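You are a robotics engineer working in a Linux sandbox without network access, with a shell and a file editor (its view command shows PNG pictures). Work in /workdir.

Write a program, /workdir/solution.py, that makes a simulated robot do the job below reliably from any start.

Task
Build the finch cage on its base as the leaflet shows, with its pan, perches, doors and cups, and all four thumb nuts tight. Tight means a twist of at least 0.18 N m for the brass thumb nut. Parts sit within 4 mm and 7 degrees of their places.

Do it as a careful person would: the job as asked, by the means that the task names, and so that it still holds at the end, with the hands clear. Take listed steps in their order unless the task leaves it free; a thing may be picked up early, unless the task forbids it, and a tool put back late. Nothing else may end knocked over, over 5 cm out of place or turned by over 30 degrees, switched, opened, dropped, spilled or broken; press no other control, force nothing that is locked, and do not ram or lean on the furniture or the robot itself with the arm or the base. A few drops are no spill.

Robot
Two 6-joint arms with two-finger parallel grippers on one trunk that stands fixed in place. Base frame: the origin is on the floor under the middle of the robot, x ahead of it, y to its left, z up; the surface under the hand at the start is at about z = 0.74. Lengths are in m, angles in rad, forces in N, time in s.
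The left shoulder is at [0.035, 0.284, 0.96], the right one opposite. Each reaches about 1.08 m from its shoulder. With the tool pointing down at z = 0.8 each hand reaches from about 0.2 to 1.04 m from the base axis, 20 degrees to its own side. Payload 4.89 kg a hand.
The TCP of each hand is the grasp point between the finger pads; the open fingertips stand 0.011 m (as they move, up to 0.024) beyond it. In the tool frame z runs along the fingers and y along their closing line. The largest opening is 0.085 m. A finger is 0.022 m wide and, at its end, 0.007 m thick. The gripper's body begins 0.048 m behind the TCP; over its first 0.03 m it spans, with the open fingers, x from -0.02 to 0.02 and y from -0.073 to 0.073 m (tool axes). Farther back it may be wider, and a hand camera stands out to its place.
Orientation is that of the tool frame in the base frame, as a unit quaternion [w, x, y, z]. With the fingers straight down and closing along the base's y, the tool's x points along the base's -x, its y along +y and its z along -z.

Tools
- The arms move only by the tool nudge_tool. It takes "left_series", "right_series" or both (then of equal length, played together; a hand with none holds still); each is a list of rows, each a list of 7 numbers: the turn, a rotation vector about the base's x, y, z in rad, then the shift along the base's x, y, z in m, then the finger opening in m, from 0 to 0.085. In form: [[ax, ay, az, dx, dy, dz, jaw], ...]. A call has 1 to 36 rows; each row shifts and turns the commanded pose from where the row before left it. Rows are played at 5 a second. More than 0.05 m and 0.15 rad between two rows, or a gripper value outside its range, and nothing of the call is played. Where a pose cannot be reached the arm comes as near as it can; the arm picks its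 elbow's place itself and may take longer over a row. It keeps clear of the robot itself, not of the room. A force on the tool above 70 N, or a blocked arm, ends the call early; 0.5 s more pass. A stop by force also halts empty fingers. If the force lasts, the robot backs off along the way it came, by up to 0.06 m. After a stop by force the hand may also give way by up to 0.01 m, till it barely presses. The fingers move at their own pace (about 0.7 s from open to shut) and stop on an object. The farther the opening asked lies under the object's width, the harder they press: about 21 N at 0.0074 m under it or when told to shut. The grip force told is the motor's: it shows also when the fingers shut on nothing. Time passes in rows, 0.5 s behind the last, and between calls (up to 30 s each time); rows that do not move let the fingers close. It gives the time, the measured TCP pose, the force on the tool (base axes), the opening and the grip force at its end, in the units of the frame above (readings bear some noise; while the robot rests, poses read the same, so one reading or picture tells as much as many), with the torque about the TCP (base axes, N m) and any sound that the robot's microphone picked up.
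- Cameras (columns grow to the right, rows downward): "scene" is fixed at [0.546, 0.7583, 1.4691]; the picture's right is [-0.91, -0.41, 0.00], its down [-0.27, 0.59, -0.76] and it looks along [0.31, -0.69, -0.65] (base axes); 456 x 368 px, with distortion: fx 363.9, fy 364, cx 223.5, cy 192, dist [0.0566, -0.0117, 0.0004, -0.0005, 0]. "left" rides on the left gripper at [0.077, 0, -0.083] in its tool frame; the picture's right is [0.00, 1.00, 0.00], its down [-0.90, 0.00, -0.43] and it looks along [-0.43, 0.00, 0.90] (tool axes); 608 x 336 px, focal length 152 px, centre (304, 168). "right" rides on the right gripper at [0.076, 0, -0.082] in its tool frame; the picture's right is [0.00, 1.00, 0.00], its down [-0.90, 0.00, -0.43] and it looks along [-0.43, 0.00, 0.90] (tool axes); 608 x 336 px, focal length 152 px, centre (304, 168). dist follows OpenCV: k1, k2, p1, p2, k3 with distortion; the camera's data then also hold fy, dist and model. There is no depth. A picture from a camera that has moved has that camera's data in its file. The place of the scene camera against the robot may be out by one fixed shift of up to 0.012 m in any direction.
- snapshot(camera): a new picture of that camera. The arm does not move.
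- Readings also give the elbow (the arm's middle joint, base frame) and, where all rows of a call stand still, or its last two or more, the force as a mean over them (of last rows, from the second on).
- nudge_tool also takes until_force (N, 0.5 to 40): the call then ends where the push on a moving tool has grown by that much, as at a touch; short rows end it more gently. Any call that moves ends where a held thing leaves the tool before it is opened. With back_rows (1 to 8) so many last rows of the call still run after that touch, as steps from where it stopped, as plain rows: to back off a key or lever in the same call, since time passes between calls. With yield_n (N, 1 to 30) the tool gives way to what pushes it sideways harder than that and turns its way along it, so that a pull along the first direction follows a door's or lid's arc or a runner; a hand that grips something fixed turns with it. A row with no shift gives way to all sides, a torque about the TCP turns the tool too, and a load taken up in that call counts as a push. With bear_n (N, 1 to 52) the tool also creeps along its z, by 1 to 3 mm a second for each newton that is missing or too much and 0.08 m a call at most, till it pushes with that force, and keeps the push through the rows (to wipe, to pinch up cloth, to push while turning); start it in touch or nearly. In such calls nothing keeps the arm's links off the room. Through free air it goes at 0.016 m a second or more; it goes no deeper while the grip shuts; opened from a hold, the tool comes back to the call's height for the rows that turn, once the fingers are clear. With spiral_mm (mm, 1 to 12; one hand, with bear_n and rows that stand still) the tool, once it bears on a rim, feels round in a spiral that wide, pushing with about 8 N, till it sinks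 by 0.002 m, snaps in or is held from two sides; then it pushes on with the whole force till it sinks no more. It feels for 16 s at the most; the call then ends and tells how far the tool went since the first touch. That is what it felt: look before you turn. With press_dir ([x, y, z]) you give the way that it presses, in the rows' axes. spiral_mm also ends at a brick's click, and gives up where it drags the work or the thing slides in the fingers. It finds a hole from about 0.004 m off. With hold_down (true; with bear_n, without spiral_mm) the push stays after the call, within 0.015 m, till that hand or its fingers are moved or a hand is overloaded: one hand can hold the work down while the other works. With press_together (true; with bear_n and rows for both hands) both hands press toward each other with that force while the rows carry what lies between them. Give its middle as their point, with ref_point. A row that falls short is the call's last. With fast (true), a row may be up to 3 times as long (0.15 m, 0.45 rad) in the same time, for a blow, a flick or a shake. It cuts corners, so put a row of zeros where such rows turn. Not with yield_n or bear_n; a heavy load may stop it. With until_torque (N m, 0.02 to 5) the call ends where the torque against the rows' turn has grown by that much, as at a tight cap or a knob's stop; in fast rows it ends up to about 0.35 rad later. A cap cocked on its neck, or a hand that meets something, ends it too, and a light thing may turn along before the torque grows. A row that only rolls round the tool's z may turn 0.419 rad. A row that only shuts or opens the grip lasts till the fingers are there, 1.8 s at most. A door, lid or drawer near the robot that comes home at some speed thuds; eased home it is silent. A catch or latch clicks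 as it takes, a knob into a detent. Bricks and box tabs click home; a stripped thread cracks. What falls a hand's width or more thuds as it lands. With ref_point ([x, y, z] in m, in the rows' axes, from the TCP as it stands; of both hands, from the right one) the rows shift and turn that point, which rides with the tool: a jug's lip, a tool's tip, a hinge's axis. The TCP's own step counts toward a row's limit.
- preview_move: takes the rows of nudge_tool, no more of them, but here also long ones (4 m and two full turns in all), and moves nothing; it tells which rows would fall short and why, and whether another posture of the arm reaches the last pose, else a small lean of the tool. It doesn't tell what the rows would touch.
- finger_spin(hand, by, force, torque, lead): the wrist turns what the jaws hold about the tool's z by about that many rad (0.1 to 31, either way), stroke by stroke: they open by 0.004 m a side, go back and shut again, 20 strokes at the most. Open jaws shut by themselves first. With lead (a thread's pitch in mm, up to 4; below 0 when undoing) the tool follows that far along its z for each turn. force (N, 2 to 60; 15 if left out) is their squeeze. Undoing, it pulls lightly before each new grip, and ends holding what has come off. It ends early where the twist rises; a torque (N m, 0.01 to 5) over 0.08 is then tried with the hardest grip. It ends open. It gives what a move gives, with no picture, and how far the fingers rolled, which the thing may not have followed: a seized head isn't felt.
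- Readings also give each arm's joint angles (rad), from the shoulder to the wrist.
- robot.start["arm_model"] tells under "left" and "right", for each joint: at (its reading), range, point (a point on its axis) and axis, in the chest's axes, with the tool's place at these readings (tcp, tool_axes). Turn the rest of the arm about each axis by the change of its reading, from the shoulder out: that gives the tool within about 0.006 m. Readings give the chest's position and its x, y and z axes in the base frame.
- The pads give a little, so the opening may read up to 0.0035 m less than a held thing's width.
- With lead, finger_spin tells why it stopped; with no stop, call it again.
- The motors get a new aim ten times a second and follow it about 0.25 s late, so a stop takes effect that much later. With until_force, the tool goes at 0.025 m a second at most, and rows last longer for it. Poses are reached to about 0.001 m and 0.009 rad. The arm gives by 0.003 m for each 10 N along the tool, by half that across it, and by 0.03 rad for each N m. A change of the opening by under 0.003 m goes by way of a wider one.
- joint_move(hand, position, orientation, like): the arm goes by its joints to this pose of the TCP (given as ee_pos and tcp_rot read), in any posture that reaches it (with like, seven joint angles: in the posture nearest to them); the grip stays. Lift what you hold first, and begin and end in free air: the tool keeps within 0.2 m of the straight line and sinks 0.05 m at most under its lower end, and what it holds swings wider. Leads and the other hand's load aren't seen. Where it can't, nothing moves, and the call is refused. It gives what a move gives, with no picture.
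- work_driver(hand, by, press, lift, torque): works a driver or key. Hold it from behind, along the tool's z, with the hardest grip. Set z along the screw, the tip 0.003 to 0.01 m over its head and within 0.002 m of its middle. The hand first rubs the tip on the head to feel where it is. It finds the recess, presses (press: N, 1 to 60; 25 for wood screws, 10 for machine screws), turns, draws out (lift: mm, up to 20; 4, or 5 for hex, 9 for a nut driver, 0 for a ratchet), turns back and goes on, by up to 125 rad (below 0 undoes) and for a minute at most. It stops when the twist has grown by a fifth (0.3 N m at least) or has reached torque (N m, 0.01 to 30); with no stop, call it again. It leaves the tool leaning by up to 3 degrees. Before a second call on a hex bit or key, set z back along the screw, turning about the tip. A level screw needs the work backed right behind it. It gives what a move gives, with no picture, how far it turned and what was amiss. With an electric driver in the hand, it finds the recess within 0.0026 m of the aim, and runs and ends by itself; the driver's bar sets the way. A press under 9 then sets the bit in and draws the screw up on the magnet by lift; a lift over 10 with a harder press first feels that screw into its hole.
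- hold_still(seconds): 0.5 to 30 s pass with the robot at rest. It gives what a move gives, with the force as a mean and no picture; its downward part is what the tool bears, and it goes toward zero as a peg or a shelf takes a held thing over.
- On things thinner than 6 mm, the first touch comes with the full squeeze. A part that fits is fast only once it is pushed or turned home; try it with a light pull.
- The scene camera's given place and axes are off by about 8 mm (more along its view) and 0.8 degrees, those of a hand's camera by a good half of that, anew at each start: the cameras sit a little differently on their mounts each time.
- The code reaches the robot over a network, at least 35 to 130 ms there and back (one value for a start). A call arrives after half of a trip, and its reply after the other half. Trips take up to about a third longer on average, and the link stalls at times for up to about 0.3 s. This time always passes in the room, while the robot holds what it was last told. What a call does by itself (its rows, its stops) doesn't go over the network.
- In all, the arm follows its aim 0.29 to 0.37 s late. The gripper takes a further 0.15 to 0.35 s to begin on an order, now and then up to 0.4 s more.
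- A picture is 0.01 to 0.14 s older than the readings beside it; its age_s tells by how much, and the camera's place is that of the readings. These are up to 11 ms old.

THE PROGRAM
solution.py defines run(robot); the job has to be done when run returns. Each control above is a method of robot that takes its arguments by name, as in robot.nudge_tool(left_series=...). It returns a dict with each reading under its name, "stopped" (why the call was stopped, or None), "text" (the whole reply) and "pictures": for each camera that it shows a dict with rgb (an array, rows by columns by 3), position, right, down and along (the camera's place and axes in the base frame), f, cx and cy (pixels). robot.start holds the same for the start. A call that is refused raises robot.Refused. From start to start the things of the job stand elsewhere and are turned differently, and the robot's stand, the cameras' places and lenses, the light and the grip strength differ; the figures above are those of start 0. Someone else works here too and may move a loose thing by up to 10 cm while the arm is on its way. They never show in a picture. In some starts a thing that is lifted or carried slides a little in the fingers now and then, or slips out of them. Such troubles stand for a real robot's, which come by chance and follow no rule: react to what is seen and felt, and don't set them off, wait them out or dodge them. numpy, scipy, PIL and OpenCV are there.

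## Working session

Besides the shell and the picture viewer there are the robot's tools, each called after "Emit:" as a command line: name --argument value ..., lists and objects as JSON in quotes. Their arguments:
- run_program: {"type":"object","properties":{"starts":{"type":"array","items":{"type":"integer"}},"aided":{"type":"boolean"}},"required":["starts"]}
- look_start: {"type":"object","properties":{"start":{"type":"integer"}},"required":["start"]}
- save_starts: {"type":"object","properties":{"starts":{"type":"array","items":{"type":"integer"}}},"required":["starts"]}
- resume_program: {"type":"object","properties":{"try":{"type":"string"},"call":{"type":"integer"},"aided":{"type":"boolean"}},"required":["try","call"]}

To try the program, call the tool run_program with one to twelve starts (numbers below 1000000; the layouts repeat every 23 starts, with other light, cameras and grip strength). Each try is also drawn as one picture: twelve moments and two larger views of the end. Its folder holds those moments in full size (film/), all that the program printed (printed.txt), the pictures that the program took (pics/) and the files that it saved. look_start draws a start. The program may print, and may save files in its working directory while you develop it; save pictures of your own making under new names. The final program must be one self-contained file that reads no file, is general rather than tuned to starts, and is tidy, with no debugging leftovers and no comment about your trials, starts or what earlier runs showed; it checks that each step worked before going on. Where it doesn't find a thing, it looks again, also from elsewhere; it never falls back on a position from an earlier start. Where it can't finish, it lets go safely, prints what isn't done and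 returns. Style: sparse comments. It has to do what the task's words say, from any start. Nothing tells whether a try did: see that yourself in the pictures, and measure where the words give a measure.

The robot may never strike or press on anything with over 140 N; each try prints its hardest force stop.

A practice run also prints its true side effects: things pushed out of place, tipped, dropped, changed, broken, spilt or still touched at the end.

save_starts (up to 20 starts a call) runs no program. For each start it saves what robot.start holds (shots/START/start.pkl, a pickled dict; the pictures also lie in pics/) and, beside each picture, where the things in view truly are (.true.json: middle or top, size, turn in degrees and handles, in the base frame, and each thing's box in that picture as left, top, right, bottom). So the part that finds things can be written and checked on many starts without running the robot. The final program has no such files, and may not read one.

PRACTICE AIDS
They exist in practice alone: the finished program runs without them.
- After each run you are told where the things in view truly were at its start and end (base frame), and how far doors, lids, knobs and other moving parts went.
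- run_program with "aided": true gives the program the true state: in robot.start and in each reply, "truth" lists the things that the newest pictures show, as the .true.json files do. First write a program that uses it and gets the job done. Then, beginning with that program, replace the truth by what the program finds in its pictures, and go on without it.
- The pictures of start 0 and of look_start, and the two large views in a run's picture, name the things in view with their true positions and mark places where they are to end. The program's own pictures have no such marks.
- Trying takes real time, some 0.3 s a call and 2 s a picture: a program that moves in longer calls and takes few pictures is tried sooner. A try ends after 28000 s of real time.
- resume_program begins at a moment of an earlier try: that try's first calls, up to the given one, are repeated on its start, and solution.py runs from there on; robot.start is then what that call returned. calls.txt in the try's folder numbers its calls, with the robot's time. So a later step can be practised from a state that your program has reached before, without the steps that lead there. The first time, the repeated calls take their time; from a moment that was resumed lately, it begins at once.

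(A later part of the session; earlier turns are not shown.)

```bash
cd /workdir; wc -l src/*.py dev/*.py | tail -40
```

```text
   251 src/50_rig.py
   176 src/60_scout.py
   198 src/70_handle.py
   232 src/80_build.py
    19 dev/alltruth.py
    14 dev/an.py
    30 dev/ba.py
     9 dev/build.py
    21 dev/disc.py
    21 dev/doors.py
     9 dev/ed.py
    82 dev/fake.py
    33 dev/fdrop.py
    42 dev/fitfix.py
    30 dev/fitp.py
    58 dev/fitp2.py
   121 dev/harness.py
    39 dev/kit.py
    25 dev/mcand.py
    30 dev/meas.py
     9 dev/mont.py
     6 dev/mrep.py
    20 dev/mrule.py
    28 dev/mstat.py
   108 dev/off.py
  2160 dev/sol.py
   816 dev/sol0.py
    20 dev/stock.py
    10 dev/t1.py
    19 dev/tcal.py
    25 dev/tchk.py
    10 dev/tfind.py
    11 dev/tr.py
     6 dev/up.py
    10 dev/vis.py
    10 dev/wstat.py
    65 dev/x_base.py
    45 dev/x_nut.py
    40 dev/x_poses.py
  6161 total
```

```bash
cd /workdir; cat src/80_build.py
```

```text
# ---------------------------------------------------------------- building

PITCH = 0.001
TWISTS = (0.3, 0.21)  # N m: what a nut is tightened to, and what will do if the pads slip before that
SWEEP_STEP = 8


class Builder(Handler):
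    def __init__(self, robot):
        super().__init__(robot)
        self.steps = leaflet()
        self.seats = sum(self.steps, [])
        self.doubtful = []

    def build(self):
        for step in self.steps:
            patience = 4 + 2 * len(step)
            while seats := [seat for seat in step if not seat.done]:
                checkpoint(self, seats)  #D
                try:
                    self.add(seats)
                except Trouble as trouble:
                    log("TROUBLE", trouble)  #D
                    patience -= 1
                    if not patience:
                        raise
                    print(f"Trying again: {trouble}.")

    def add(self, seats):
        """Fills one of these seats."""
        seat = next((seat for seat in seats if seat.part), None)
        if seat is None:
            hand = next((hand for hand in self.hands if hand.held), None) or self.pick_up(seats)
            for _ in range(3):
                costs = [self.berths(hand, hand.held, seat, inv(hand.grip)[None], np.array([hand.width]), 0.3)[0]
                         for seat in seats]
                if hand.hold["firm"] and np.isfinite(costs).any():
                    break
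                hand = self.hand_over(hand, seats)
            else:
                raise Trouble(f"no good grip on the {hand.held.kind.name}")
            k, twin = np.unravel_index(np.argmin(costs + FAR_SEAT_COST * np.arange(len(seats))[:, None]), np.shape(costs))
            seat = seats[k]
            self.put_in(hand, seat, seat.kind.twins[twin])
        if seat.thread:
            if not (self.tighten(seat) and self.in_place(seat)):
                self.doubtful.append(seat)
        elif not self.in_place(seat):
            seat.vacate()
            raise Trouble(f"the {seat.name} is not in its place")
        seat.done = True

    def put_in(self, hand, seat, twin):
        def home():
            return self.target(seat) @ twin @ inv(hand.grip)

        part, R = hand.held, self.cage[:3, :3]
        log("put", seat.name, hand.name, "tool z", home()[:3, 2], "x", home()[:3, 0])  #D
        self.park(hand.other)
        self.go(hand, shift(R @ seat.hover) @ home())
        try:
            if not seat.thread:
                self.watch(hand, [home(), backed(home(), APPROACH), shift(-seat.run / 2 * R @ seat.way) @ home()])
            self.take_measure(hand, seat)
            if np.isinf(self.berths(hand, part, seat, (twin @ inv(hand.grip))[None], np.array([hand.width]), 0)[0, 0]):
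                raise Trouble(f"the {part.kind.name} has shifted in the fingers")
            entered = (self.start_thread if seat.thread else self.feel_in)(hand, seat, home)
        except Trouble:
            if hand.held or seat.thread:
                raise
            entered = True  # it has slipped here, perhaps into its place
        if not entered:
            self.slide(hand, shift(R @ seat.hover) @ home())
            self.set_down(hand, anyhow=False)
            raise Trouble(f"the {seat.name} would not go in")
        part.T, part.built, part.fell_from, seat.part = self.target(seat), True, None, part
        self.let_go(hand)

    def take_measure(self, hand, seat, caution=1):
        views = [self.snap(hand)] if seat.thread else self.snap_both()
        self.measure(hand, views, caution)
        self.follow_base(views)
        if seat.host:
            host = seat.host.part
            pivot = shift(host.kind.centre(host.T))
            host.T = fit(views, host.kind, host.T, self.placed(host), 0.8 * host.kind.play, pivot, 3)[1]

    def caught(self, hand, steps):
        """Whether the held part is stopped before the end of each of these steps."""
        return all(self.feel(hand, T, 3, 0.001) for T in shift(steps) @ hand.T)

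    def feel_in(self, hand, seat, home):
        """Feels for the seat's mouth and slides the part home. Tells whether it got there."""
        R = self.cage[:3, :3]
        way = R @ seat.way
        across = np.array([np.cross(way, R[:, 1]), R[:, 1]])

        def to_go():
            return (at(home()) - at(hand.T)) @ way

        short = 0.004
        for k, aside in enumerate(seat.probes @ across):
            mouth = shift(aside - (seat.run + 0.004) * way) @ home()
            self.feel(hand, mouth, 3, 0.005)
            if norm(across @ (at(hand.T) - at(mouth))) > 0.4 * seat.slop:
                self.slide(hand, mouth, yield_n=30)
            self.feel(hand, shift((seat.catch + 0.007) * way) @ mouth, 2.5, 0.0013)
            log("probe", k, (seat.run - to_go()) * 1e3, show(self, seat.kind, 0, hand.T @ hand.grip)[4:])  #D
            may_be_beside = seat.kind is POST and k > 1
            if seat.run - to_go() > seat.catch and (not may_be_beside or self.caught(hand, 0.005 * np.r_[across, -across])):
                for force in (4, 8):
                    if to_go() > 0.0015:
                        self.feel(hand, shift(aside / 2 + 0.002 * way) @ home(), force, 0.005)
                log("left", to_go() * 1e3)  #D
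                if to_go() < short:
                    return True
                short += 0.004
            self.slide(hand, shift(min(to_go() - seat.run - 0.005, -0.003) * way) @ hand.T, 0.01, yield_n=30)
            if k % 5 == 3 or seat.kind.size > 0.06:
                if seat.host:
                    self.slide(hand, shift(R @ seat.hover) @ home())
                self.take_measure(hand, seat, caution=0.85**k)
        return False

    def start_thread(self, hand, seat, home):
        """Feels a nut onto its stud and gives it a first turn. Tells whether it runs."""
        wiggle = np.outer(both(0.002), X)
        for width in (5, 8):
            self.feel(hand, shift((seat.run + 0.007) * Z) @ home(), 3, 0.005)
            self.feel(hand, shift(-0.002 * Z) @ home(), 2, 0.002)
            log("touch", (at(hand.T) - at(home())) * 1e3)  #D
            caught = hand.T[2, 3] < home()[2, 3] + 0.0015 and self.caught(hand, wiggle)
            if not caught:
                self.play(hand, [hand.T] * 2, bear_n=4, spiral_mm=width, press_dir=[0, 0, -1])
                log("spiral", (at(hand.T) - at(home())) * 1e3)  #D
            if caught or self.caught(hand, wiggle):
                start = hand.T
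                if not self.play(hand, self.sweep(hand, seat, start[None], True)[1:12], until_torque=TWISTS[-1]):
                    return True
                self.slide(hand, start)
            self.feel(hand, shift(0.01 * Z) @ hand.T, 6)
            self.take_measure(hand, seat)
        return False

    def in_place(self, seat):
        """Whether the part sits in its place; looks from nearer by if the first look leaves a doubt."""
        part, kind, target = seat.part, seat.kind, self.target(seat)
        for look in (self.snap_both, lambda: self.look(kind.points(target), 2)):
            score, T = fit(look(), kind, target, self.placed(part), kind.play, shift(kind.centre(target)), 3)
            log("check", seat.name, score, (kind.centre(T) - kind.centre(target)) * 1e3, rotvec(T @ inv(target)) / DEG, show(self, kind, 0, target)[4:])  #D
            if score > LIKELY and norm(kind.centre(T) - kind.centre(target)) < 0.004:
                return True
        return False

    def sweep(self, hand, seat, tools, from_here=False):
        """The longest clockwise swing about the nut's stud that one of these tool poses allows."""
        T = about(at(self.target(seat)), rot(Z, -np.arange(0, 360, SWEEP_STEP))) @ tools[:, None]
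        opening = NUT_WIDTH + RELEASE
        world = self.world(hand, seat.part, other_at=hand.other.rest)
        free = hand.effort([(T, opening), (shift(0.02 * Z) @ T, opening)], world) < 2.5
        joints = solve_arm(hand.side, T)[0]
        joined = free & np.roll(free, -1, 1) & (abs(np.roll(joints, -1, 1) - joints).max(-1) < 0.45)
        steps = sum(np.cumprod([np.roll(joined, -k, 1) for k in range(T.shape[1] - 1)], 0))
        k, first = (0, 0) if from_here else np.unravel_index(steps.argmax(), steps.shape)
        return np.roll(T[k], -first, 0)[:max(steps[k, first], 2) + 1]

    def tighten(self, seat):
        """Runs the nut down its stud stroke by stroke, then twists it. Tells whether it is tight."""
        def raised(poses, by=0):
            return shift(np.multiply.outer(np.maximum(seat.proud + by, 0), Z)) @ poses

        tools = self.cage @ seat.T @ mm(0, 0, 1.5) @ nut_grips()[0]["tool"][::2]
        sweep, hand = max(((self.sweep(h, seat, tools), h) for h in self.hands), key=lambda s: len(s[0]))
        sink = np.arange(len(sweep)) * SWEEP_STEP / 360 * PITCH
        log("sweep", hand.name, len(sweep), sweep[0, :3, 2])  #D
        self.park(hand.other)
        self.go(hand, raised(sweep[0], 0.022), NUT_WIDTH + RELEASE)
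        self.feel(hand, raised(sweep[0]), 4, 0.005)
        try:
            while seat.proud > -2 * PITCH:
                self.set_jaw(hand, NUT_WIDTH - SQUEEZE)
                if not feels_like(hand.width, NUT_WIDTH):
                    seat.vacate()
                    raise Trouble(f"the {seat.name} has come off its stud")
                snug = self.play(hand, raised(sweep, -sink)[:0:-3][::-1], fast=True, until_torque=TWISTS[-1])
                reached = apart(sweep, hand.T)[1].argmin()
                seat.proud -= max(sink[reached], 0.2 * PITCH)
                self.play(hand, [hand.T, *raised(sweep[:reached + 1:3][::-1])], NUT_WIDTH + RELEASE, fast=True)
                if (snug or seat.proud < 0) and self.twist_tight(hand, raised(sweep[0]), at(seat.part.T)):
                    log("tight at", seat.proud * 1e3)  #D
                    seat.proud = 0
                    seat.part.T = self.target(seat)
                    return True
            return False
        finally:
            self.set_jaw(hand, NUT_WIDTH + RELEASE)
            self.slide(hand, shift(0.025 * Z) @ hand.T, 0.012)

    def twist_tight(self, hand, start, stud):
        for torque in TWISTS:
            self.slide(hand, start, yield_n=30)
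            self.set_jaw(hand, NUT_WIDTH - SQUEEZE)
            stopped = self.play(hand, about(stud, rot(Z, -np.arange(2, 41, 2))) @ hand.T, until_torque=torque)
            log("twist", torque, stopped, apart(start, hand.T)[1] / DEG, hand.torque * 100)  #D
            self.set_jaw(hand, NUT_WIDTH + RELEASE)
            if stopped:
                return True
        self.slide(hand, start)
        return False

    def withdraw(self):
        for hand in sorted(self.hands, key=lambda hand: hand.held is None):
            try:
                if hand.held:
                    self.set_down(hand)
                self.park(hand)
            except Trouble as trouble:
                print(f"While withdrawing: {trouble}.")


def run(robot):
    builder = Builder(robot)
    try:
        builder.survey()
        builder.build()
    except Trouble as trouble:
        print(f"Giving up: {trouble}.")
    builder.withdraw()
    missing = [seat.name for seat in builder.seats if not seat.done or seat in builder.doubtful]
    print("Not done: " + ", ".join(missing) + "." if missing else "The cage is built and its nuts are tight.")
```

```bash
cd /workdir; cat src/70_handle.py
```

```text
# ---------------------------------------------------------------- handling

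SQUEEZE, RELEASE = 0.012, 0.011
RELAY_COST, FAR_SEAT_COST = 5, 0.8
MEETING_POINTS = np.array([(-185, 0, 130), (-175, 0, 210), (-160, 0, 300)]) * MM
MEETING_TURNS = leaning(*grid((10, 35, 60, 85, 105), range(-120, 31, 25), range(0, 360, 30)).T)


def stages_to_take(T, grips):
    return [(T, grips["opening"]), (T, grips["width"]), (backed(T, APPROACH / 2), grips["opening"]),
            (backed(T, APPROACH), grips["opening"])]


def stages_to_leave(T, width):
    return [(T, width), *[(backed(T, share * APPROACH), width + RELEASE) for share in (0, 0.5, 1)]]


class Handler(Scout):
    """Gets a part into a hand in such a way that it can be built in."""

    def target(self, seat):
        return (seat.host.part.T @ inv(seat.host.T) if seat.host else self.cage) @ seat.T @ shift(seat.proud * Z)

    def berths(self, hand, part, seat, tools, widths, reserve=1):
        """The cost of building the part in, for each tool pose on it and each of its twins."""
        T, width, R = self.target(seat) @ part.kind.twins @ tools[:, None], widths[:, None], self.cage[:3, :3]
        stages = stages_to_leave(T, width) + [(shift(R @ seat.hover) @ T, width)]
        stages += [(shift(-run * R @ seat.way) @ T, width) for run in np.arange(seat.run + 0.004, 0.01, -0.03)]
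        if part.kind is NUT:
            stages += [(about(at(self.target(seat)), rot(Z, -angle)) @ T, width + RELEASE) for angle in (30, 60)]
        return hand.effort(stages, self.world(hand, part, other_at=hand.other.rest), reserve)

    def building_costs(self, part, seats):
        """For each hand, the cost of building the part in with each of its grips."""
        grips = part.kind.grips
        firm = grips[grips["firm"]]
        costs = {hand: np.full(len(grips), np.inf) for hand in self.hands}
        for hand in self.hands:
            costs[hand][grips["firm"]] = np.min([self.berths(hand, part, seat, firm["held"], firm["width"]).min(1)
                                                 + FAR_SEAT_COST * k for k, seat in enumerate(seats)], 0)
        return costs

    def meetings(self, giver, part, hold, width, wishes):
        """Yields ways for the other hand to take the part: the giver's pose, a grip and a twin."""
        kind, taker = part.kind, giver.other
        grips = kind.grips
        straight = apart(grips["tool"], grips["held"])[1] < 0.01
        index, twin = np.nonzero(np.outer(straight & np.isfinite(wishes), np.ones(len(kind.twins))))
        cost, tools = (wishes + grips["cost"])[index], hold @ kind.twins[twin] @ grips["tool"][index]
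        if not len(index):
            return
        fingers = Solids([], [gripper_balls(T, jaw) for T, jaw in stages_to_leave(np.eye(4), width)[:3]])
        room = np.min([fingers.gaps(gripper_balls(T, jaws)).min(1) for T, jaws in stages_to_take(tools, grips[index])], 0)
        cost = np.where(room > 0.0035, cost + 0.012 / np.maximum(room, 0.0035), np.inf)
        world = Solids(self.placed(part))
        places = shift(carry(self.cage, MEETING_POINTS))[:, None] @ mirrored(MEETING_TURNS, giver.side)
        places = np.array([giver.T, *places.reshape(-1, 4, 4) @ shift(-kind.centre(hold))])
        ease = giver.effort(stages_to_leave(places, width)[1::2], world) + 3 * places[:, 2, 3]
        ease[world.gaps(moved_balls(places @ hold, thinned(kind.balls, 50))).min(1) < 0.025] = np.inf
        ease[0] += -1 if giver.held and cdist(at(places[:1]), at(places[1:])).min() < 0.005 else np.inf
        places, ease = places[np.isfinite(ease)], ease[np.isfinite(ease)]
        for batch in np.array_split(np.argsort(cost)[:min(np.isfinite(cost).sum(), 90)], 3):
            total = cost[batch, None] + ease + taker.strain(places @ tools[batch, None])
            for row in np.argsort(total.min(1, initial=np.inf)):
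                k, best = batch[row], np.argsort(total[row])[:20]
                stages = stages_to_take(places[best] @ tools[k], grips[index[k]])
                fits = np.isfinite(total[row, best] + taker.effort(stages, world))
                for place in places[best[fits]]:
                    if arms_apart(giver, place, taker, place @ tools[k]):
                        yield place, grips[index[k]], kind.twins[twin[k]]
                        break

    def relay(self, giver, part, hold, width, costs, passes):
        """The first of so many hand-overs that end in a grip fit for building, or None."""
        if passes == 1:
            return next(self.meetings(giver, part, hold, width, costs[giver.other]), None)
        ways = self.meetings(giver, part, hold, width, self.random.uniform(0, 0.5, len(part.kind.grips)))
        for place, grip, twin in itertools.islice(ways, 8):
            if self.relay(giver.other, part, inv(grip["held"]), grip["width"], costs, 1):
                return place, grip, twin
        return None

    def plan_pick(self, part, costs, reserve):
        """The cost, hand, grip and twin with which to pick a loose part up, or None."""
        grips, options = part.kind.grips, []
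        T = part.T @ part.kind.twins @ grips["tool"][:, None]
        stages = stages_to_take(T, grips[:, None]) + [(shift(0.04 * Z) @ T, grips["width"][:, None])]
        for hand in self.hands:
            cost = hand.effort(stages, self.world(hand, part, other_at=hand.other.rest), reserve) + grips["cost"][:, None]
            for miss in part.misses:
                dist, angle = apart(T, miss)
                cost += 1.5 * np.exp(-dist / 0.02 - angle / 0.5)
            total = cost.min(1) + np.minimum(costs[hand], RELAY_COST)
            options += [(total[k], hand, k, cost[k].argmin()) for k in np.flatnonzero(np.isfinite(total))]
        options.sort(key=lambda option: option[0])
        for passes, count in ((1, 8), (2, 3), (0, 0)):  # last resort: lay it down better
            for rank, (cost, hand, k, twin) in enumerate(options):
                if np.isfinite(costs[hand][k]) or not passes or rank < count and self.relay(
                        hand, part, inv(grips[k]["held"]), grips[k]["width"], costs, passes):
                    return cost, hand, grips[k], part.kind.twins[twin]
        return None

    def close_on(self, hand, part, tool, grip):
        """From just before it, takes hold of the part; backs off if that fails."""
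        start = hand.T
        self.feel(hand, tool, 4, 0.005)
        if apart(hand.T, tool)[0] < 0.003:
            self.set_jaw(hand, grip["width"] - SQUEEZE)
            leeway = 0.004 + 0.03 * apart(grip["tool"], grip["held"])[1]
            if feels_like(hand.width, grip["width"]) and hand.width < grip["width"] + leeway:
                off = inv(hand.T) @ tool
                hand.held, hand.hold = part, grip
                hand.grip = hand.anchor = twist(np.r_[at(off) * (1, 0, 1), rotvec(off) * Y]) @ inv(grip["held"])
                return
            self.set_jaw(hand, grip["opening"])
        part.misses.append(tool)
        self.slide(hand, start, 0.01)
        raise Trouble(f"the fingers did not get hold of the {part.kind.name}")

    def let_go(self, hand):
        hand.held = None
        self.set_jaw(hand, hand.width + RELEASE)
        self.slide(hand, backed(hand.T, APPROACH), 0.012)

    def pick_up(self, seats):
        loose = [part for part in self.parts if part.kind is seats[0].kind and not part.built]
        part = min(loose, key=lambda p: (p.fell_from is None, p.T is None, len(p.misses) // 2,
                                         0 if p.T is None else norm(at(p.T) - at(self.target(seats[0])))))
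        views = self.locate(part)
        seats.sort(key=lambda seat: norm(at(part.T) - at(self.target(seat))))
        costs = self.building_costs(part, seats)
        plan = self.plan_pick(part, costs, 1) or self.plan_pick(part, costs, 0.3)
        if plan is None:
            part.misses += [np.eye(4)] * 2
            raise Trouble(f"no hand can get at the {part.kind.name}")
        _, hand, grip, twin = plan
        log("pick", part.kind.name, hand.name, plan[0], show_grip(self, grip, part.T @ twin))  #D
        self.park(hand.other)
        self.go(hand, backed(part.T @ twin @ grip["tool"], APPROACH), grip["opening"])
        self.confirm(hand, part, views)
        self.close_on(hand, part, part.T @ twin @ grip["tool"], grip)
        lifts = shift(np.arange(0.04, 0.19, 0.02)[:, None] * Z) @ hand.T
        room = self.world(hand).gaps(hand.balls(lifts), 0.012).min(1)
        self.slide(hand, lifts[np.where(np.isfinite(hand.strain(lifts)), room, -1).argmax()], 0.008)
        return hand

    def hand_over(self, giver, seats):
        part, taker = giver.held, giver.other
        costs = self.building_costs(part, seats)
        for attempt in range(3):
            plan = (self.relay(giver, part, giver.grip, giver.width, costs, 1)
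                    or self.relay(giver, part, giver.grip, giver.width, costs, 2))
            if plan is None:
                self.set_down(giver)
                raise Trouble(f"the {part.kind.name} could not be passed on")
            place, grip, twin = plan
            log("meet", at(inv(self.cage) @ place) * 1e3, place[:3, 2], show_grip(self, grip, place @ giver.grip @ twin))  #D
            if attempt and np.allclose(place, giver.T):
                break
            self.park(taker)
            self.go(giver, place)
            self.watch(giver, [])
            views = self.snap_both()
            self.measure(giver, views)
        self.go(taker, backed(giver.T @ giver.grip @ twin @ grip["tool"], APPROACH), grip["opening"])
        self.measure(giver, [*views, self.snap(taker)])
        self.close_on(taker, part, giver.T @ giver.grip @ twin @ grip["tool"], grip)
        self.let_go(giver)
        self.park(giver)
        return taker

    def set_down(self, hand, anyhow=True):
        """Lays the held part on a free patch of the work board or, failing that and if it must, where it is."""
        part, world = hand.held, self.world(hand)
        xy = self.random.uniform((-0.21, -0.4), (0.1, 0.4), (1500, 2))
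        spots = part.kind.resting(self.cage, xy, self.random, part.kind.rests)
        spots = spots @ self.random.choice(part.kind.lookalikes, len(xy)) @ self.random.choice(part.kind.twins, len(xy))
        lowest = carry(inv(self.cage) @ spots, part.kind.balls[:, :3])[..., 2].min(1)
        tools = shift((0.003 - lowest)[:, None] * Z) @ spots @ inv(hand.grip)
        above = shift(0.035 * Z) @ tools
        cost = hand.effort(stages_to_leave(tools, hand.width) + [(above, hand.width)], world)
        cost += 30 * part.kind.centre(tools @ hand.grip)[:, 2] - spots[:, 2, 2] + 3 * norm(xy - MEETING_POINTS[0, :2])
        cost[world.gaps(moved_balls(above @ hand.grip, part.kind.balls), 0.04).min(1) < 0.033] = np.inf
        if np.isfinite(cost.min()):
            self.go(hand, above[cost.argmin()])
        elif not anyhow:
            return
        self.feel(hand, shift(-0.3 * Z) @ hand.T, 3, 0.005)
        part.T, part.fell_from = None, part.kind.centre(hand.T @ hand.grip)
        self.let_go(hand)


def arms_apart(one, T, other, U):
    a, b = (h.body(backed(V, np.array([0, APPROACH])), 0.05) for h, V in ((one, T), (other, U)))
    pairs = ((a[:, -len(ARM_RADII):], b), (b[:, -len(ARM_RADII):], a))
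    return all(Solids([], body).gaps(arm).min() > 0.018 for arm, body in pairs)
```

```bash
cd /workdir; cat src/60_scout.py
```

```text
# ---------------------------------------------------------------- looking around

LOOKOUTS = [(760, 220, 1090, 20, 0, 0), (660, 300, 1120, 30, -15, 0), (800, 300, 1130, 25, -30, 0)]
# The left camera's places in the cage's frame, with the tool's lean, heading and roll.
TOUR = [(-220, 200, 260, 0, 0, 0), (-220, 160, 195, 55, -15, 0), (-200, 0, 215, 45, -10, 0),
        (-130, 20, 300, 10, -20, -70), (-60, 220, 270, 35, -60, -25), (-60, 130, 320, 25, -20, 75),
        (20, 290, 280, 35, 0, 0), (-20, 480, 265, 25, 0, 0), (-130, 430, 270, 5, 0, 0),
        (-235, 500, 265, 0, 0, 0), (-170, 330, 280, 0, 0, 80)]


class Scout(Rig):
    """Finds the base and keeps track of the loose parts."""

    def survey(self):
        views = [self.snap(hand) for hand in self.hands]
        for x, y, z, *angles in LOOKOUTS:
            for hand in self.hands:
                self.go(hand, mirrored(mm(x, y, z) @ leaning(*angles), hand.side))
                views.append(self.snap(hand))
            cage, score = find_base(views, self.random)
            log("base", score, at(cage) * 1e3)  #D
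            if score > LIKELY:
                break
        else:
            raise Trouble("the cage's base is not to be seen")
        self.cage = cage
        views += self.tour()
        self.cage = calibrate_afresh(views, cage, self.random)
        if agreement(views, FIXTURE, self.cage) < CERTAIN:
            self.cage = calibrate_afresh(views, find_base(views, self.random)[0], self.random)
        log("cage", at(self.cage) * 1e3, rotvec(self.cage) * 1e3, agreement(views, FIXTURE, self.cage))  #D
        learn_board_colour(views, self.cage)
        if doubtful := self.take_stock(views, KIT):
            self.take_stock(views + self.tour(0.03), doubtful)
        self.unseen = []

    def tour(self, scatter=0):
        views = []
        for hand in self.hands:
            self.park(hand.other)
            for x, y, z, *angles in TOUR:
                tool = self.cage @ mirrored(mm(x, y, z) @ leaning(*angles) @ shift(-at(CAMERA)), hand.side)
                tools = shift(self.random.normal(0, scatter, 3) * (1, 1, 0) - np.outer(range(4), 0.03 * X)) @ tool
                free = np.isfinite(hand.strain(tools)) & (self.world(hand).gaps(hand.balls(tools)).min(1) > 0.012)
                if free.any():
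                    self.go(hand, tools[free][0])
                    views.append(self.snap(hand))
        return views

    def take_stock(self, views, kinds):
        """Finds the parts of these kinds in the pictures. Gives the kinds that are left in doubt."""
        scores = {part: 0 for part in self.parts if part.kind in kinds}
        for part in scores:
            part.T = None
        for kind in kinds:
            for find in (in_racks, functools.partial(search, random=self.random)):
                missing = [part for part in scores if part.kind is kind and part.T is None]
                found = find(views, kind, self.cage, self.placed()) if missing else []
                found and log("stock", kind.name, *[show(self, kind, *f) for f in found[:KIT[kind] + 1]])  #D
                for (score, T), part in zip(found, missing):
                    scores[part], part.T = score, T if score > LIKELY else None
        return list(dict.fromkeys(part.kind for part, score in scores.items() if score < SURE))

    def leads(self, part):
        """Yields a pose (or None) and a point at which to look for a loose part, likeliest first, and
        the score that a find there must reach."""
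        kind, last, fell_from = part.kind, part.T, part.fell_from
        part.fell_from = None
        if last is not None:
            yield last, kind.centre(last), FAIR
            yield None, kind.centre(last), CERTAIN
        if fell_from is not None:
            local = carry(inv(self.cage), fell_from[None])
            if any(p.built and p.kind is ROOF for p in self.parts) and (abs(local[0, :2]) < (0.09, 0.125)).all():
                yield None, at(self.cage @ mm(0, 0, ROOF_TOP)) + local[0] * (0.5, 0.5, 0), CERTAIN
            yield None, ground(self.cage, local[:, :2], 10)[0], CERTAIN
        part.T = None
        found = search(self.tour(0.02), kind, self.cage, self.placed(), self.random)
        log("tour", *[show(self, kind, *f) for f in found[:4]])  #D
        for needed in (CERTAIN, FAIR):
            for score, T in found[:3]:
                if score > LIKELY:
                    yield T, kind.centre(T), needed

    def look_about(self, kind, near):
        """Pictures of the surroundings of a point, keeping above whatever may lie there."""
        self.unseen = [(np.array([[*near, 0.2, 0.2, min(1.8 * kind.size, 0.13), CLEAR]]), np.eye(4))]
        try:
            return self.look(near + at(rot(Z, range(0, 360, 30)) @ mm(100, 0, 0)), 3)
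        finally:
            self.unseen = []

    def locate(self, part):
        """Finds a loose part, and finds it again there in fresh pictures, which it gives."""
        kind, placed = part.kind, self.placed(part)
        for guess, near, needed in self.leads(part):
            for least in (LIKELY, SURE, SURE):
                part.T = guess
                views = self.look_about(kind, near) if guess is None else self.look(kind.points(guess), 2)
                score, T = (0, None) if guess is None else settle(views, kind, guess, placed, 2)
                log("track", kind.name, show(self, kind, score, T))  #D
                doubtful = score < needed + 0.1 or kind in (DOOR, END, NUT) or part.misses
                floor = self.cage @ mm(0, 0, ROOF_TOP * (near[2] - self.cage[2, 3] > POST_TOP * MM))
                found = search(views, kind, floor, placed, self.random, near) if doubtful else []
                found and log("near", *[show(self, kind, *f) for f in found[:2]])  #D
                stays = score >= needed
                for rival, U in found:
                    if rival > score + (0.15 if stays and norm(kind.centre(U) - near) > 0.025 else 0.03):
                        score, T = rival, U
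                if guess is not None and T is not None and norm(kind.centre(T) - near) < 0.008:
                    if score < needed:
                        break
                    part.T = T
                    return views
                if score < least:
                    break
                guess, near, needed = T, kind.centre(T), max(needed, SURE)
        part.T = None
        raise Trouble(f"the {kind.name} is not to be found")

    def confirm(self, hand, part, views):
        """A last look from where the hand starts for the part."""
        view, placed, shape = self.snap(hand), self.placed(part), part.kind.shape
        before = agreement(views, shape, part.T, placed)
        part.T = settle([*views, view], part.kind, part.T, placed, 1)[1]
        visible = len(shown(view, shape, part.T, placed)) > 0.3 * len(shape.marks)
        log("confirm", before, visible, show(self, part.kind, agreement([view], shape, part.T, placed), part.T))  #D
        if visible and agreement([view], shape, part.T, placed) < 0.5 * before:
            part.misses.append(backed(hand.T, -APPROACH))
            raise Trouble(f"the {part.kind.name} is no longer where it was")

    def measure(self, hand, views, caution=1):
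        """Updates how the part sits in the fingers. The farther it would have slid, the more evidence that takes."""
        def worth(rival):
            dist, angle = apart(rival[1] @ kind.middle, np.array([T, last]) @ kind.middle)
            stretch = np.mean(8 * dist + 0.3 * angle)
            return rival[0] - caution * (0.025 + min(stretch, 0.1 + 0.2 * stretch))

        log_measure(self, hand, views)  #D
        kind, T, last, placed = hand.held.kind, hand.T @ hand.anchor, hand.T @ hand.grip, self.placed()
        pivot = backed(hand.T, PAD * MM - fingertip(hand.width))
        rock = 0.1 if hand.hold["flat"] else 2
        snug, loose = np.array([0.3, 0.1, 0.3, rock, 0.2 + rock, rock]), np.array([2, 0.02, 2, rock, 3, rock])
        score, best = fit(views, kind, T, placed, snug, pivot, 3)
        rival, U = max(rival_fits(views, kind, last, placed, loose, pivot, self.random), key=worth)
        if rival > FAIR and worth((rival, U)) > score:
            others = [view for view in views if view.lens is not hand.lens]
            if credit(others, kind, U, placed) < credit(others, kind, best, placed) + 0.03:
                sight = unit(at(pivot) - at(hand.T @ CAMERA))  # the hand's own camera cannot judge the distance
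                U = shift(sight * (sight @ (at(pivot) - at(U @ inv(T) @ pivot)))) @ U
            best = U
        log("inhand", len(views), score, show_slip(pivot, T, best), "SLID" if best is U else "", rival, show_slip(pivot, T, U), show(self, kind, 0, best)[4:])  #D
        hand.grip = inv(hand.T) @ best

    def follow_base(self, views):
        """Notices if the work board has been shifted."""
        placed = [(p.kind.shape.boxes, p.T) for p in self.parts if p.built]
        fits = [refine(views, FIXTURE, self.cage, (2, 2, 0.02, 0.01, 0.01, 0.3), reaches, placed, self.cage)
                for reaches in ((2, 1.5), (12, 8, 5, 3, 2, 1.5))]
        before, *scores = (agreement(views, FIXTURE, T, placed) for T in (self.cage, *fits))
        log("base", before, max(scores), (at(fits[np.argmax(scores)]) - at(self.cage)) * 1e3)  #D
        cage = fits[np.argmax(scores)]
        if max(scores) > max(before + 0.2, SURE) and np.dot(apart(cage, self.cage), (1, 0.12)) > 0.0035:
            change, self.cage = cage @ inv(self.cage), cage
            for part in self.parts:
                part.T = None if part.T is None else change @ part.T

    def watch(self, hand, poses):
        """Sends the other hand to look at the held part along the closing line, out of the way of these poses."""
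        points = hand.held.kind.points(hand.T @ hand.grip)
        self.aim(hand.other, points, points.mean(0) + hand.T[:3, [0, 2]].T, np.array([hand.T, *poses]))

    def snap_both(self):
        return [self.snap(hand) for hand in self.hands]
```

```bash
cd /workdir; cat src/50_rig.py
```

```text
# ---------------------------------------------------------------- moving

OPEN, AJAR = 0.085, 0.06
ROW_STEP, ROW_SWING = 0.046, 0.14
MARGIN = 0.018
REST = shift((0.62, 0.38, 1.06)) @ leaning(15)
TRUNK = np.array([[0, 0, 0.9, 0.18, 0.22, 0.9, 0]])


class Trouble(Exception):
    pass


class Hand:
    def __init__(self, name):
        self.name, self.side = name, SIDES[name]
        self.rest = mirrored(REST, self.side)
        self.jaw, self.lens = OPEN, Lens()
        self.other = None
        self.held = self.hold = None  # the part and the grip with which it was taken
        self.grip = self.anchor = None  # its pose in the tool frame: as last seen, and as taken

    def read(self, reply):
        w, x, y, z = reply[self.name + "_tcp_rot"]
        self.T = pose(Rotation.from_quat([x, y, z, w]).as_matrix(), reply[self.name + "_ee_pos"])
        self.width = float(np.clip(reply[self.name + "_width"], 0, OPEN))
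        self.force = np.array(reply[self.name + "_force"], float)
        self.torque = np.array(reply[self.name + "_ft_torque"], float)

    def body(self, T, jaws):
        return np.concatenate([gripper_balls(T, jaws), arm_balls(self.side, T)], -2)

    def balls(self, T, jaw=None):
        """The arm, the gripper and its load at these poses."""
        body = self.body(T, self.width if jaw is None else jaw)
        return np.concatenate([body, moved_balls(T @ self.grip, self.held.kind.balls)], -2) if self.held else body

    def strain(self, T, reserve=1):
        """How near the arm is to its limits at these poses; infinite beyond them."""
        q, spare, joints = solve_arm(self.side, T)
        to_limit = np.minimum(q - JOINT_LOW, JOINT_HIGH - q).min(-1)
        forearm = ARM_MIX[:7] @ joints
        tool = carry(T, np.array([[0, 0, 0], [0, 0, -0.09], [0.06, 0, -0.09], [0, 0, -0.18]]))
        folded = norm(forearm[..., None, :] - tool[..., None, :, :]).min((-1, -2)) < 0.11 + 0.01 * reserve
        cost = 0.004 / np.maximum(spare, 0.004) + 0.04 / (np.maximum(to_limit, 0) + 0.04)
        return np.where((spare > 0.001 + 0.006 * reserve) & (to_limit > 0.025 * reserve) & ~folded, cost, np.inf)

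    def effort(self, stages, world, reserve=1):
        """The cost of passing through stages of (poses, openings); infinite where the hand does not fit."""
        cost, room = self.strain(stages[0][0], reserve), np.full(stages[0][0].shape[:-2], 0.03)
        for poses, _ in stages[1:]:
            live = np.isfinite(cost)
            cost[live] = np.maximum(cost[live], self.strain(poses[live], reserve))
        for poses, jaws in stages:
            live = np.isfinite(cost) & (room > 0)
            if live.any():
                balls = self.body(poses[live], np.broadcast_to(jaws, live.shape)[live])
                room[live] = np.minimum(room[live], spare_room(world.gaps(balls), reserve))
        return np.where(room > 0, cost + 0.004 / np.maximum(room, 0.001), np.inf)


def paced(path):
    """Picks rows from a finely divided path, starting and ending gently."""
    dist, angle = apart(path[:-1], path[1:])
    progress = np.r_[0, np.cumsum(np.maximum(dist / ROW_STEP, angle / ROW_SWING))]
    n = int(np.ceil(progress[-1] + 1))
    speed = np.minimum(1, 0.5 + np.minimum(np.arange(n), np.arange(n)[::-1]))
    rows = []
    for i in np.interp(np.cumsum(speed) / speed.sum() * progress[-1], progress, np.arange(len(path))):
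        k = min(int(i), len(path) - 2)
        A, B = path[k], path[k + 1]
        rows.append(pose((turn((i - k) * rotvec(B @ inv(A))) @ A)[:3, :3], at(A) + (i - k) * (at(B) - at(A))))
    return np.array(rows)


def route(hand, goal, jaw, world, random, margin=MARGIN):
    """Rows that take the hand to the goal through free air, or None."""
    ends = np.array([hand.T, goal])

    def leg(A, B):
        a, b = solve_arm(hand.side, np.array([A, B]))[0]
        count = 3 + int(abs(a - b) @ (0.9, 0.9, 0.6, 0.4, 0.4, 0.15) / 0.025)
        return np.array([A, *tool_pose(hand.side, np.linspace(a, b, count)[1:-1]), B])

    near_ends = hand.balls(ends, jaw)
    at_ends = world.gaps(near_ends, margin)

    def clear(poses):
        balls = hand.balls(poses, jaw)
        moved = norm(balls[:, None, :, :3] - near_ends[:, :, :3])
        least = np.minimum(0.7 * at_ends, at_ends - 0.001).min(1)[:, None]
        needed = np.minimum((least + 0.16 * moved).min(1), margin)
        return np.isfinite(hand.strain(poses, 0)) & (world.gaps(balls, margin) >= needed).all(1)

    direct = leg(*ends)
    if clear(direct[1:]).all():
        return paced(direct)
    anchors = direct[[0, len(direct) // 2, -1]]
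    stops = [shift(up * Z) @ backed(anchors, back) for up, back in grid((0, 0.04, 0.1, 0.18), (0, 0.04, 0.1))[1:]]
    strays = shift(random.uniform((-0.2, -0.12, 0), (0.03, 0.12, 0.22), (12, 1, 3))) @ anchors
    stops = np.concatenate([*stops, *strays, [hand.rest, shift(0.1 * Z) @ hand.rest]])
    stops = np.concatenate([ends, stops[clear(stops)]])
    joints = solve_arm(hand.side, stops)[0]
    cost = cdist(at(stops), at(stops)) + 0.15 * cdist(joints, joints) + 0.03
    legs = {}
    for _ in range(400):
        after = dijkstra(cost, indices=1, return_predecessors=True)[1]
        if after[0] < 0:
            break
        chain = [0]
        while chain[-1] != 1:
            chain.append(after[chain[-1]])
        for a, b in itertools.pairwise(chain):
            if (a, b) not in legs:
                legs[a, b] = leg(stops[a], stops[b])
                if not clear(legs[a, b][1:]).all():
                    cost[a, b] = cost[b, a] = np.inf
                    break
        else:
            return np.concatenate([paced(legs[pair]) for pair in itertools.pairwise(chain)])
    return route(hand, goal, jaw, world, random, MARGIN / 2) if margin == MARGIN else None


def viewpoints(hand, points, eyes, world, screens):
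    """The worth and the tool pose of looks past the screens that add to the looks from eyes, best first."""
    centre = (points.min(0) + points.max(0)) / 2
    heading, dip, far, roll = grid(range(-160, 161, 20), (15, 30, 45, 60, 80), (1, 1.25, 1.55, 2), (0, -60, 60)).T
    aim = leaning(90 - dip, heading) @ rot(Z, roll)
    sight, distance = aim[:, :3, 2], far * max(0.125, 1.6 * norm(points - centre).max())
    places = centre - sight * distance[:, None]
    tools = shift(places) @ aim @ rot(Y, 7) @ shift(-at(CAMERA))
    face = np.sqrt(((sight @ np.linalg.inv(np.cov(points.T) + 0.012**2 * np.eye(3))) * sight).sum(1))
    travel = abs(solve_arm(hand.side, tools)[0] - solve_arm(hand.side, hand.T)[0]).max(1)
    worth = face / face.max() * np.where(dip < 20, 0.7, 1) / far / (1 + 0.2 * travel + 0.3 * hand.strain(tools))
    for eye in eyes:
        worth *= np.clip(norm(np.cross(sight, unit(centre - eye))) / 0.85, 0.05, 1)
    ways = []
    for batch in np.array_split(np.argsort(-worth), 32):
        if worth[batch[0]] > max([way[0] for way in ways], default=0):
            gaps = [world.gaps(hand.body(tools[batch], jaw)).min(1) for jaw in (hand.width, AJAR)]
            for k in batch[np.minimum(*gaps) > MARGIN + 0.002]:
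                ways.append((worth[k] * (1 - screens.hide(places[k], points).mean()) ** 2, tools[k]))
    return sorted([way for way in ways if way[0] > 0], key=lambda way: -way[0])


class Rig:
    """The two arms and their cameras among the things that they have to keep clear of."""

    def __init__(self, robot):
        self.robot = robot
        self.hands = left, right = Hand("left"), Hand("right")
        left.other, right.other = right, left
        self.cage = None
        self.unseen = [(np.array([[1, 0, 0.7, 0.45, 0.9, 0.2, 0]]), np.eye(4))]  # where unfound things may stand
        self.parts = [Part(kind) for kind, count in KIT.items() for _ in range(count)]
        self.random = np.random.default_rng(0)
        for hand in self.hands:
            hand.read(robot.start)

    def placed(self, *without):
        skip = [*without, *(hand.held for hand in self.hands)]
        fixed = [] if self.cage is None else [(FIXTURE.boxes, self.cage), (LEAFLET.boxes, self.cage @ LEAFLET_POSE)]
        return fixed + [(p.kind.shape.boxes, p.T) for p in self.parts if p.T is not None and p not in skip]

    def world(self, hand, *without, other_at=None):
        other = hand.other
        placed = [(TRUNK, np.eye(4)), *self.unseen, *self.placed(*without)]
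        return Solids(placed, other.balls(other.T if other_at is None else other_at))

    def play(self, hand, path, jaws=None, **options):
        """Takes the hand through these poses, one a row. Tells whether it stopped early."""
        path = np.array([hand.T, *path])
        jaws = np.clip(np.broadcast_to(hand.jaw if jaws is None else jaws, len(path) - 1), 0, OPEN)
        series = np.c_[rotvec(path[1:] @ inv(path[:-1])), np.diff(at(path), axis=0), jaws].round(7)
        hand.jaw = float(jaws[-1])
        for rows in np.array_split(series, -(-len(series) // 36)):
            try:
                reply = self.robot.nudge_tool(**{hand.name + "_series": rows.tolist()}, **options)
            except self.robot.Refused as refusal:
                raise Trouble(f"a move was refused ({refusal})") from refusal
            for each in self.hands:
                each.read(reply)
            if reply["stopped"]:
                break
        log_move(self, hand, path, reply, options)  #D
        for each in self.hands:
            if each.held and not feels_like(each.width, each.hold["width"]):
                part, each.held = each.held, None
                part.T, part.fell_from = None, part.kind.centre(each.T @ each.grip)
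                raise Trouble(f"the {part.kind.name} slipped out of the fingers")
        return bool(reply["stopped"])

    def travel(self, hand, goal, jaw=None):
        """Moves through free air if there is a way, with the narrower of the two openings meanwhile."""
        jaw = hand.jaw if jaw is None else jaw
        rows = route(hand, goal, hand.width if hand.held else min(jaw, hand.jaw), self.world(hand), self.random)
        if rows is None:
            return False
        rows = [hand.T] * int(jaw < hand.jaw) + [*rows, rows[-1]]
        stopped = self.play(hand, rows, [min(jaw, hand.jaw)] * (len(rows) - 1) + [jaw])
        dist, angle = apart(hand.T, goal)
        if stopped or dist > 0.01 or angle > 0.06:
            raise Trouble(f"the {hand.name} hand was held up on its way")
        return True

    def go(self, hand, goal, jaw=None):
        if not self.travel(hand, goal, jaw):
            if hand.other.held or not (self.travel(hand.other, hand.other.rest) and self.travel(hand, goal, jaw)):
                raise Trouble(f"the {hand.name} hand has no free way")

    def park(self, hand):
        if apart(hand.T, hand.rest)[0] > 0.012:
            self.go(hand, hand.rest)

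    def slide(self, hand, goal, step=0.02, **options):
        """Moves in a line, as far as the arm reaches."""
        path = between(hand.T, goal, step, 0.08)
        return self.play(hand, path[:max(1, np.cumprod(np.isfinite(hand.strain(path, 0))).sum())], **options)

    def feel(self, hand, goal, force, step=0.003):
        """Moves in a line till something is touched. Tells whether it was."""
        return self.slide(hand, goal, step, until_force=force, yield_n=30)

    def set_jaw(self, hand, jaw):
        self.play(hand, [hand.T], jaw)

    def snap(self, hand):
        picture = self.robot.snapshot(camera=hand.name)["pictures"][hand.name]
        return View(picture, hand.lens, np.vstack([h.body(h.T, h.width) for h in self.hands]))

    def aim(self, hand, points, eyes=(), other_at=None):
        """Sends the hand to look at the points. Tells whether it found a place to do so."""
        screens = Solids(self.placed(), hand.other.body(hand.other.T, hand.other.width))
        ways = viewpoints(hand, points, eyes, self.world(hand, other_at=other_at), screens)
        return any(self.travel(hand, tool, AJAR) for _, tool in ways[:6:2])

    def look(self, points, count):
        side = np.sign(carry(inv(self.cage), points)[:, 1].mean() + self.cage[1, 3] / 2 + 1e-6)
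        views = []
        for hand in sorted(self.hands, key=lambda hand: hand.side != side):
            if len(views) < count:
                self.park(hand.other)
            while len(views) < count and self.aim(hand, points, [at(view.T) for view in views]):
                views.append(self.snap(hand))
        return views


def feels_like(opening, width):
    return opening > max(width - 0.005, 0.2 * width)
```

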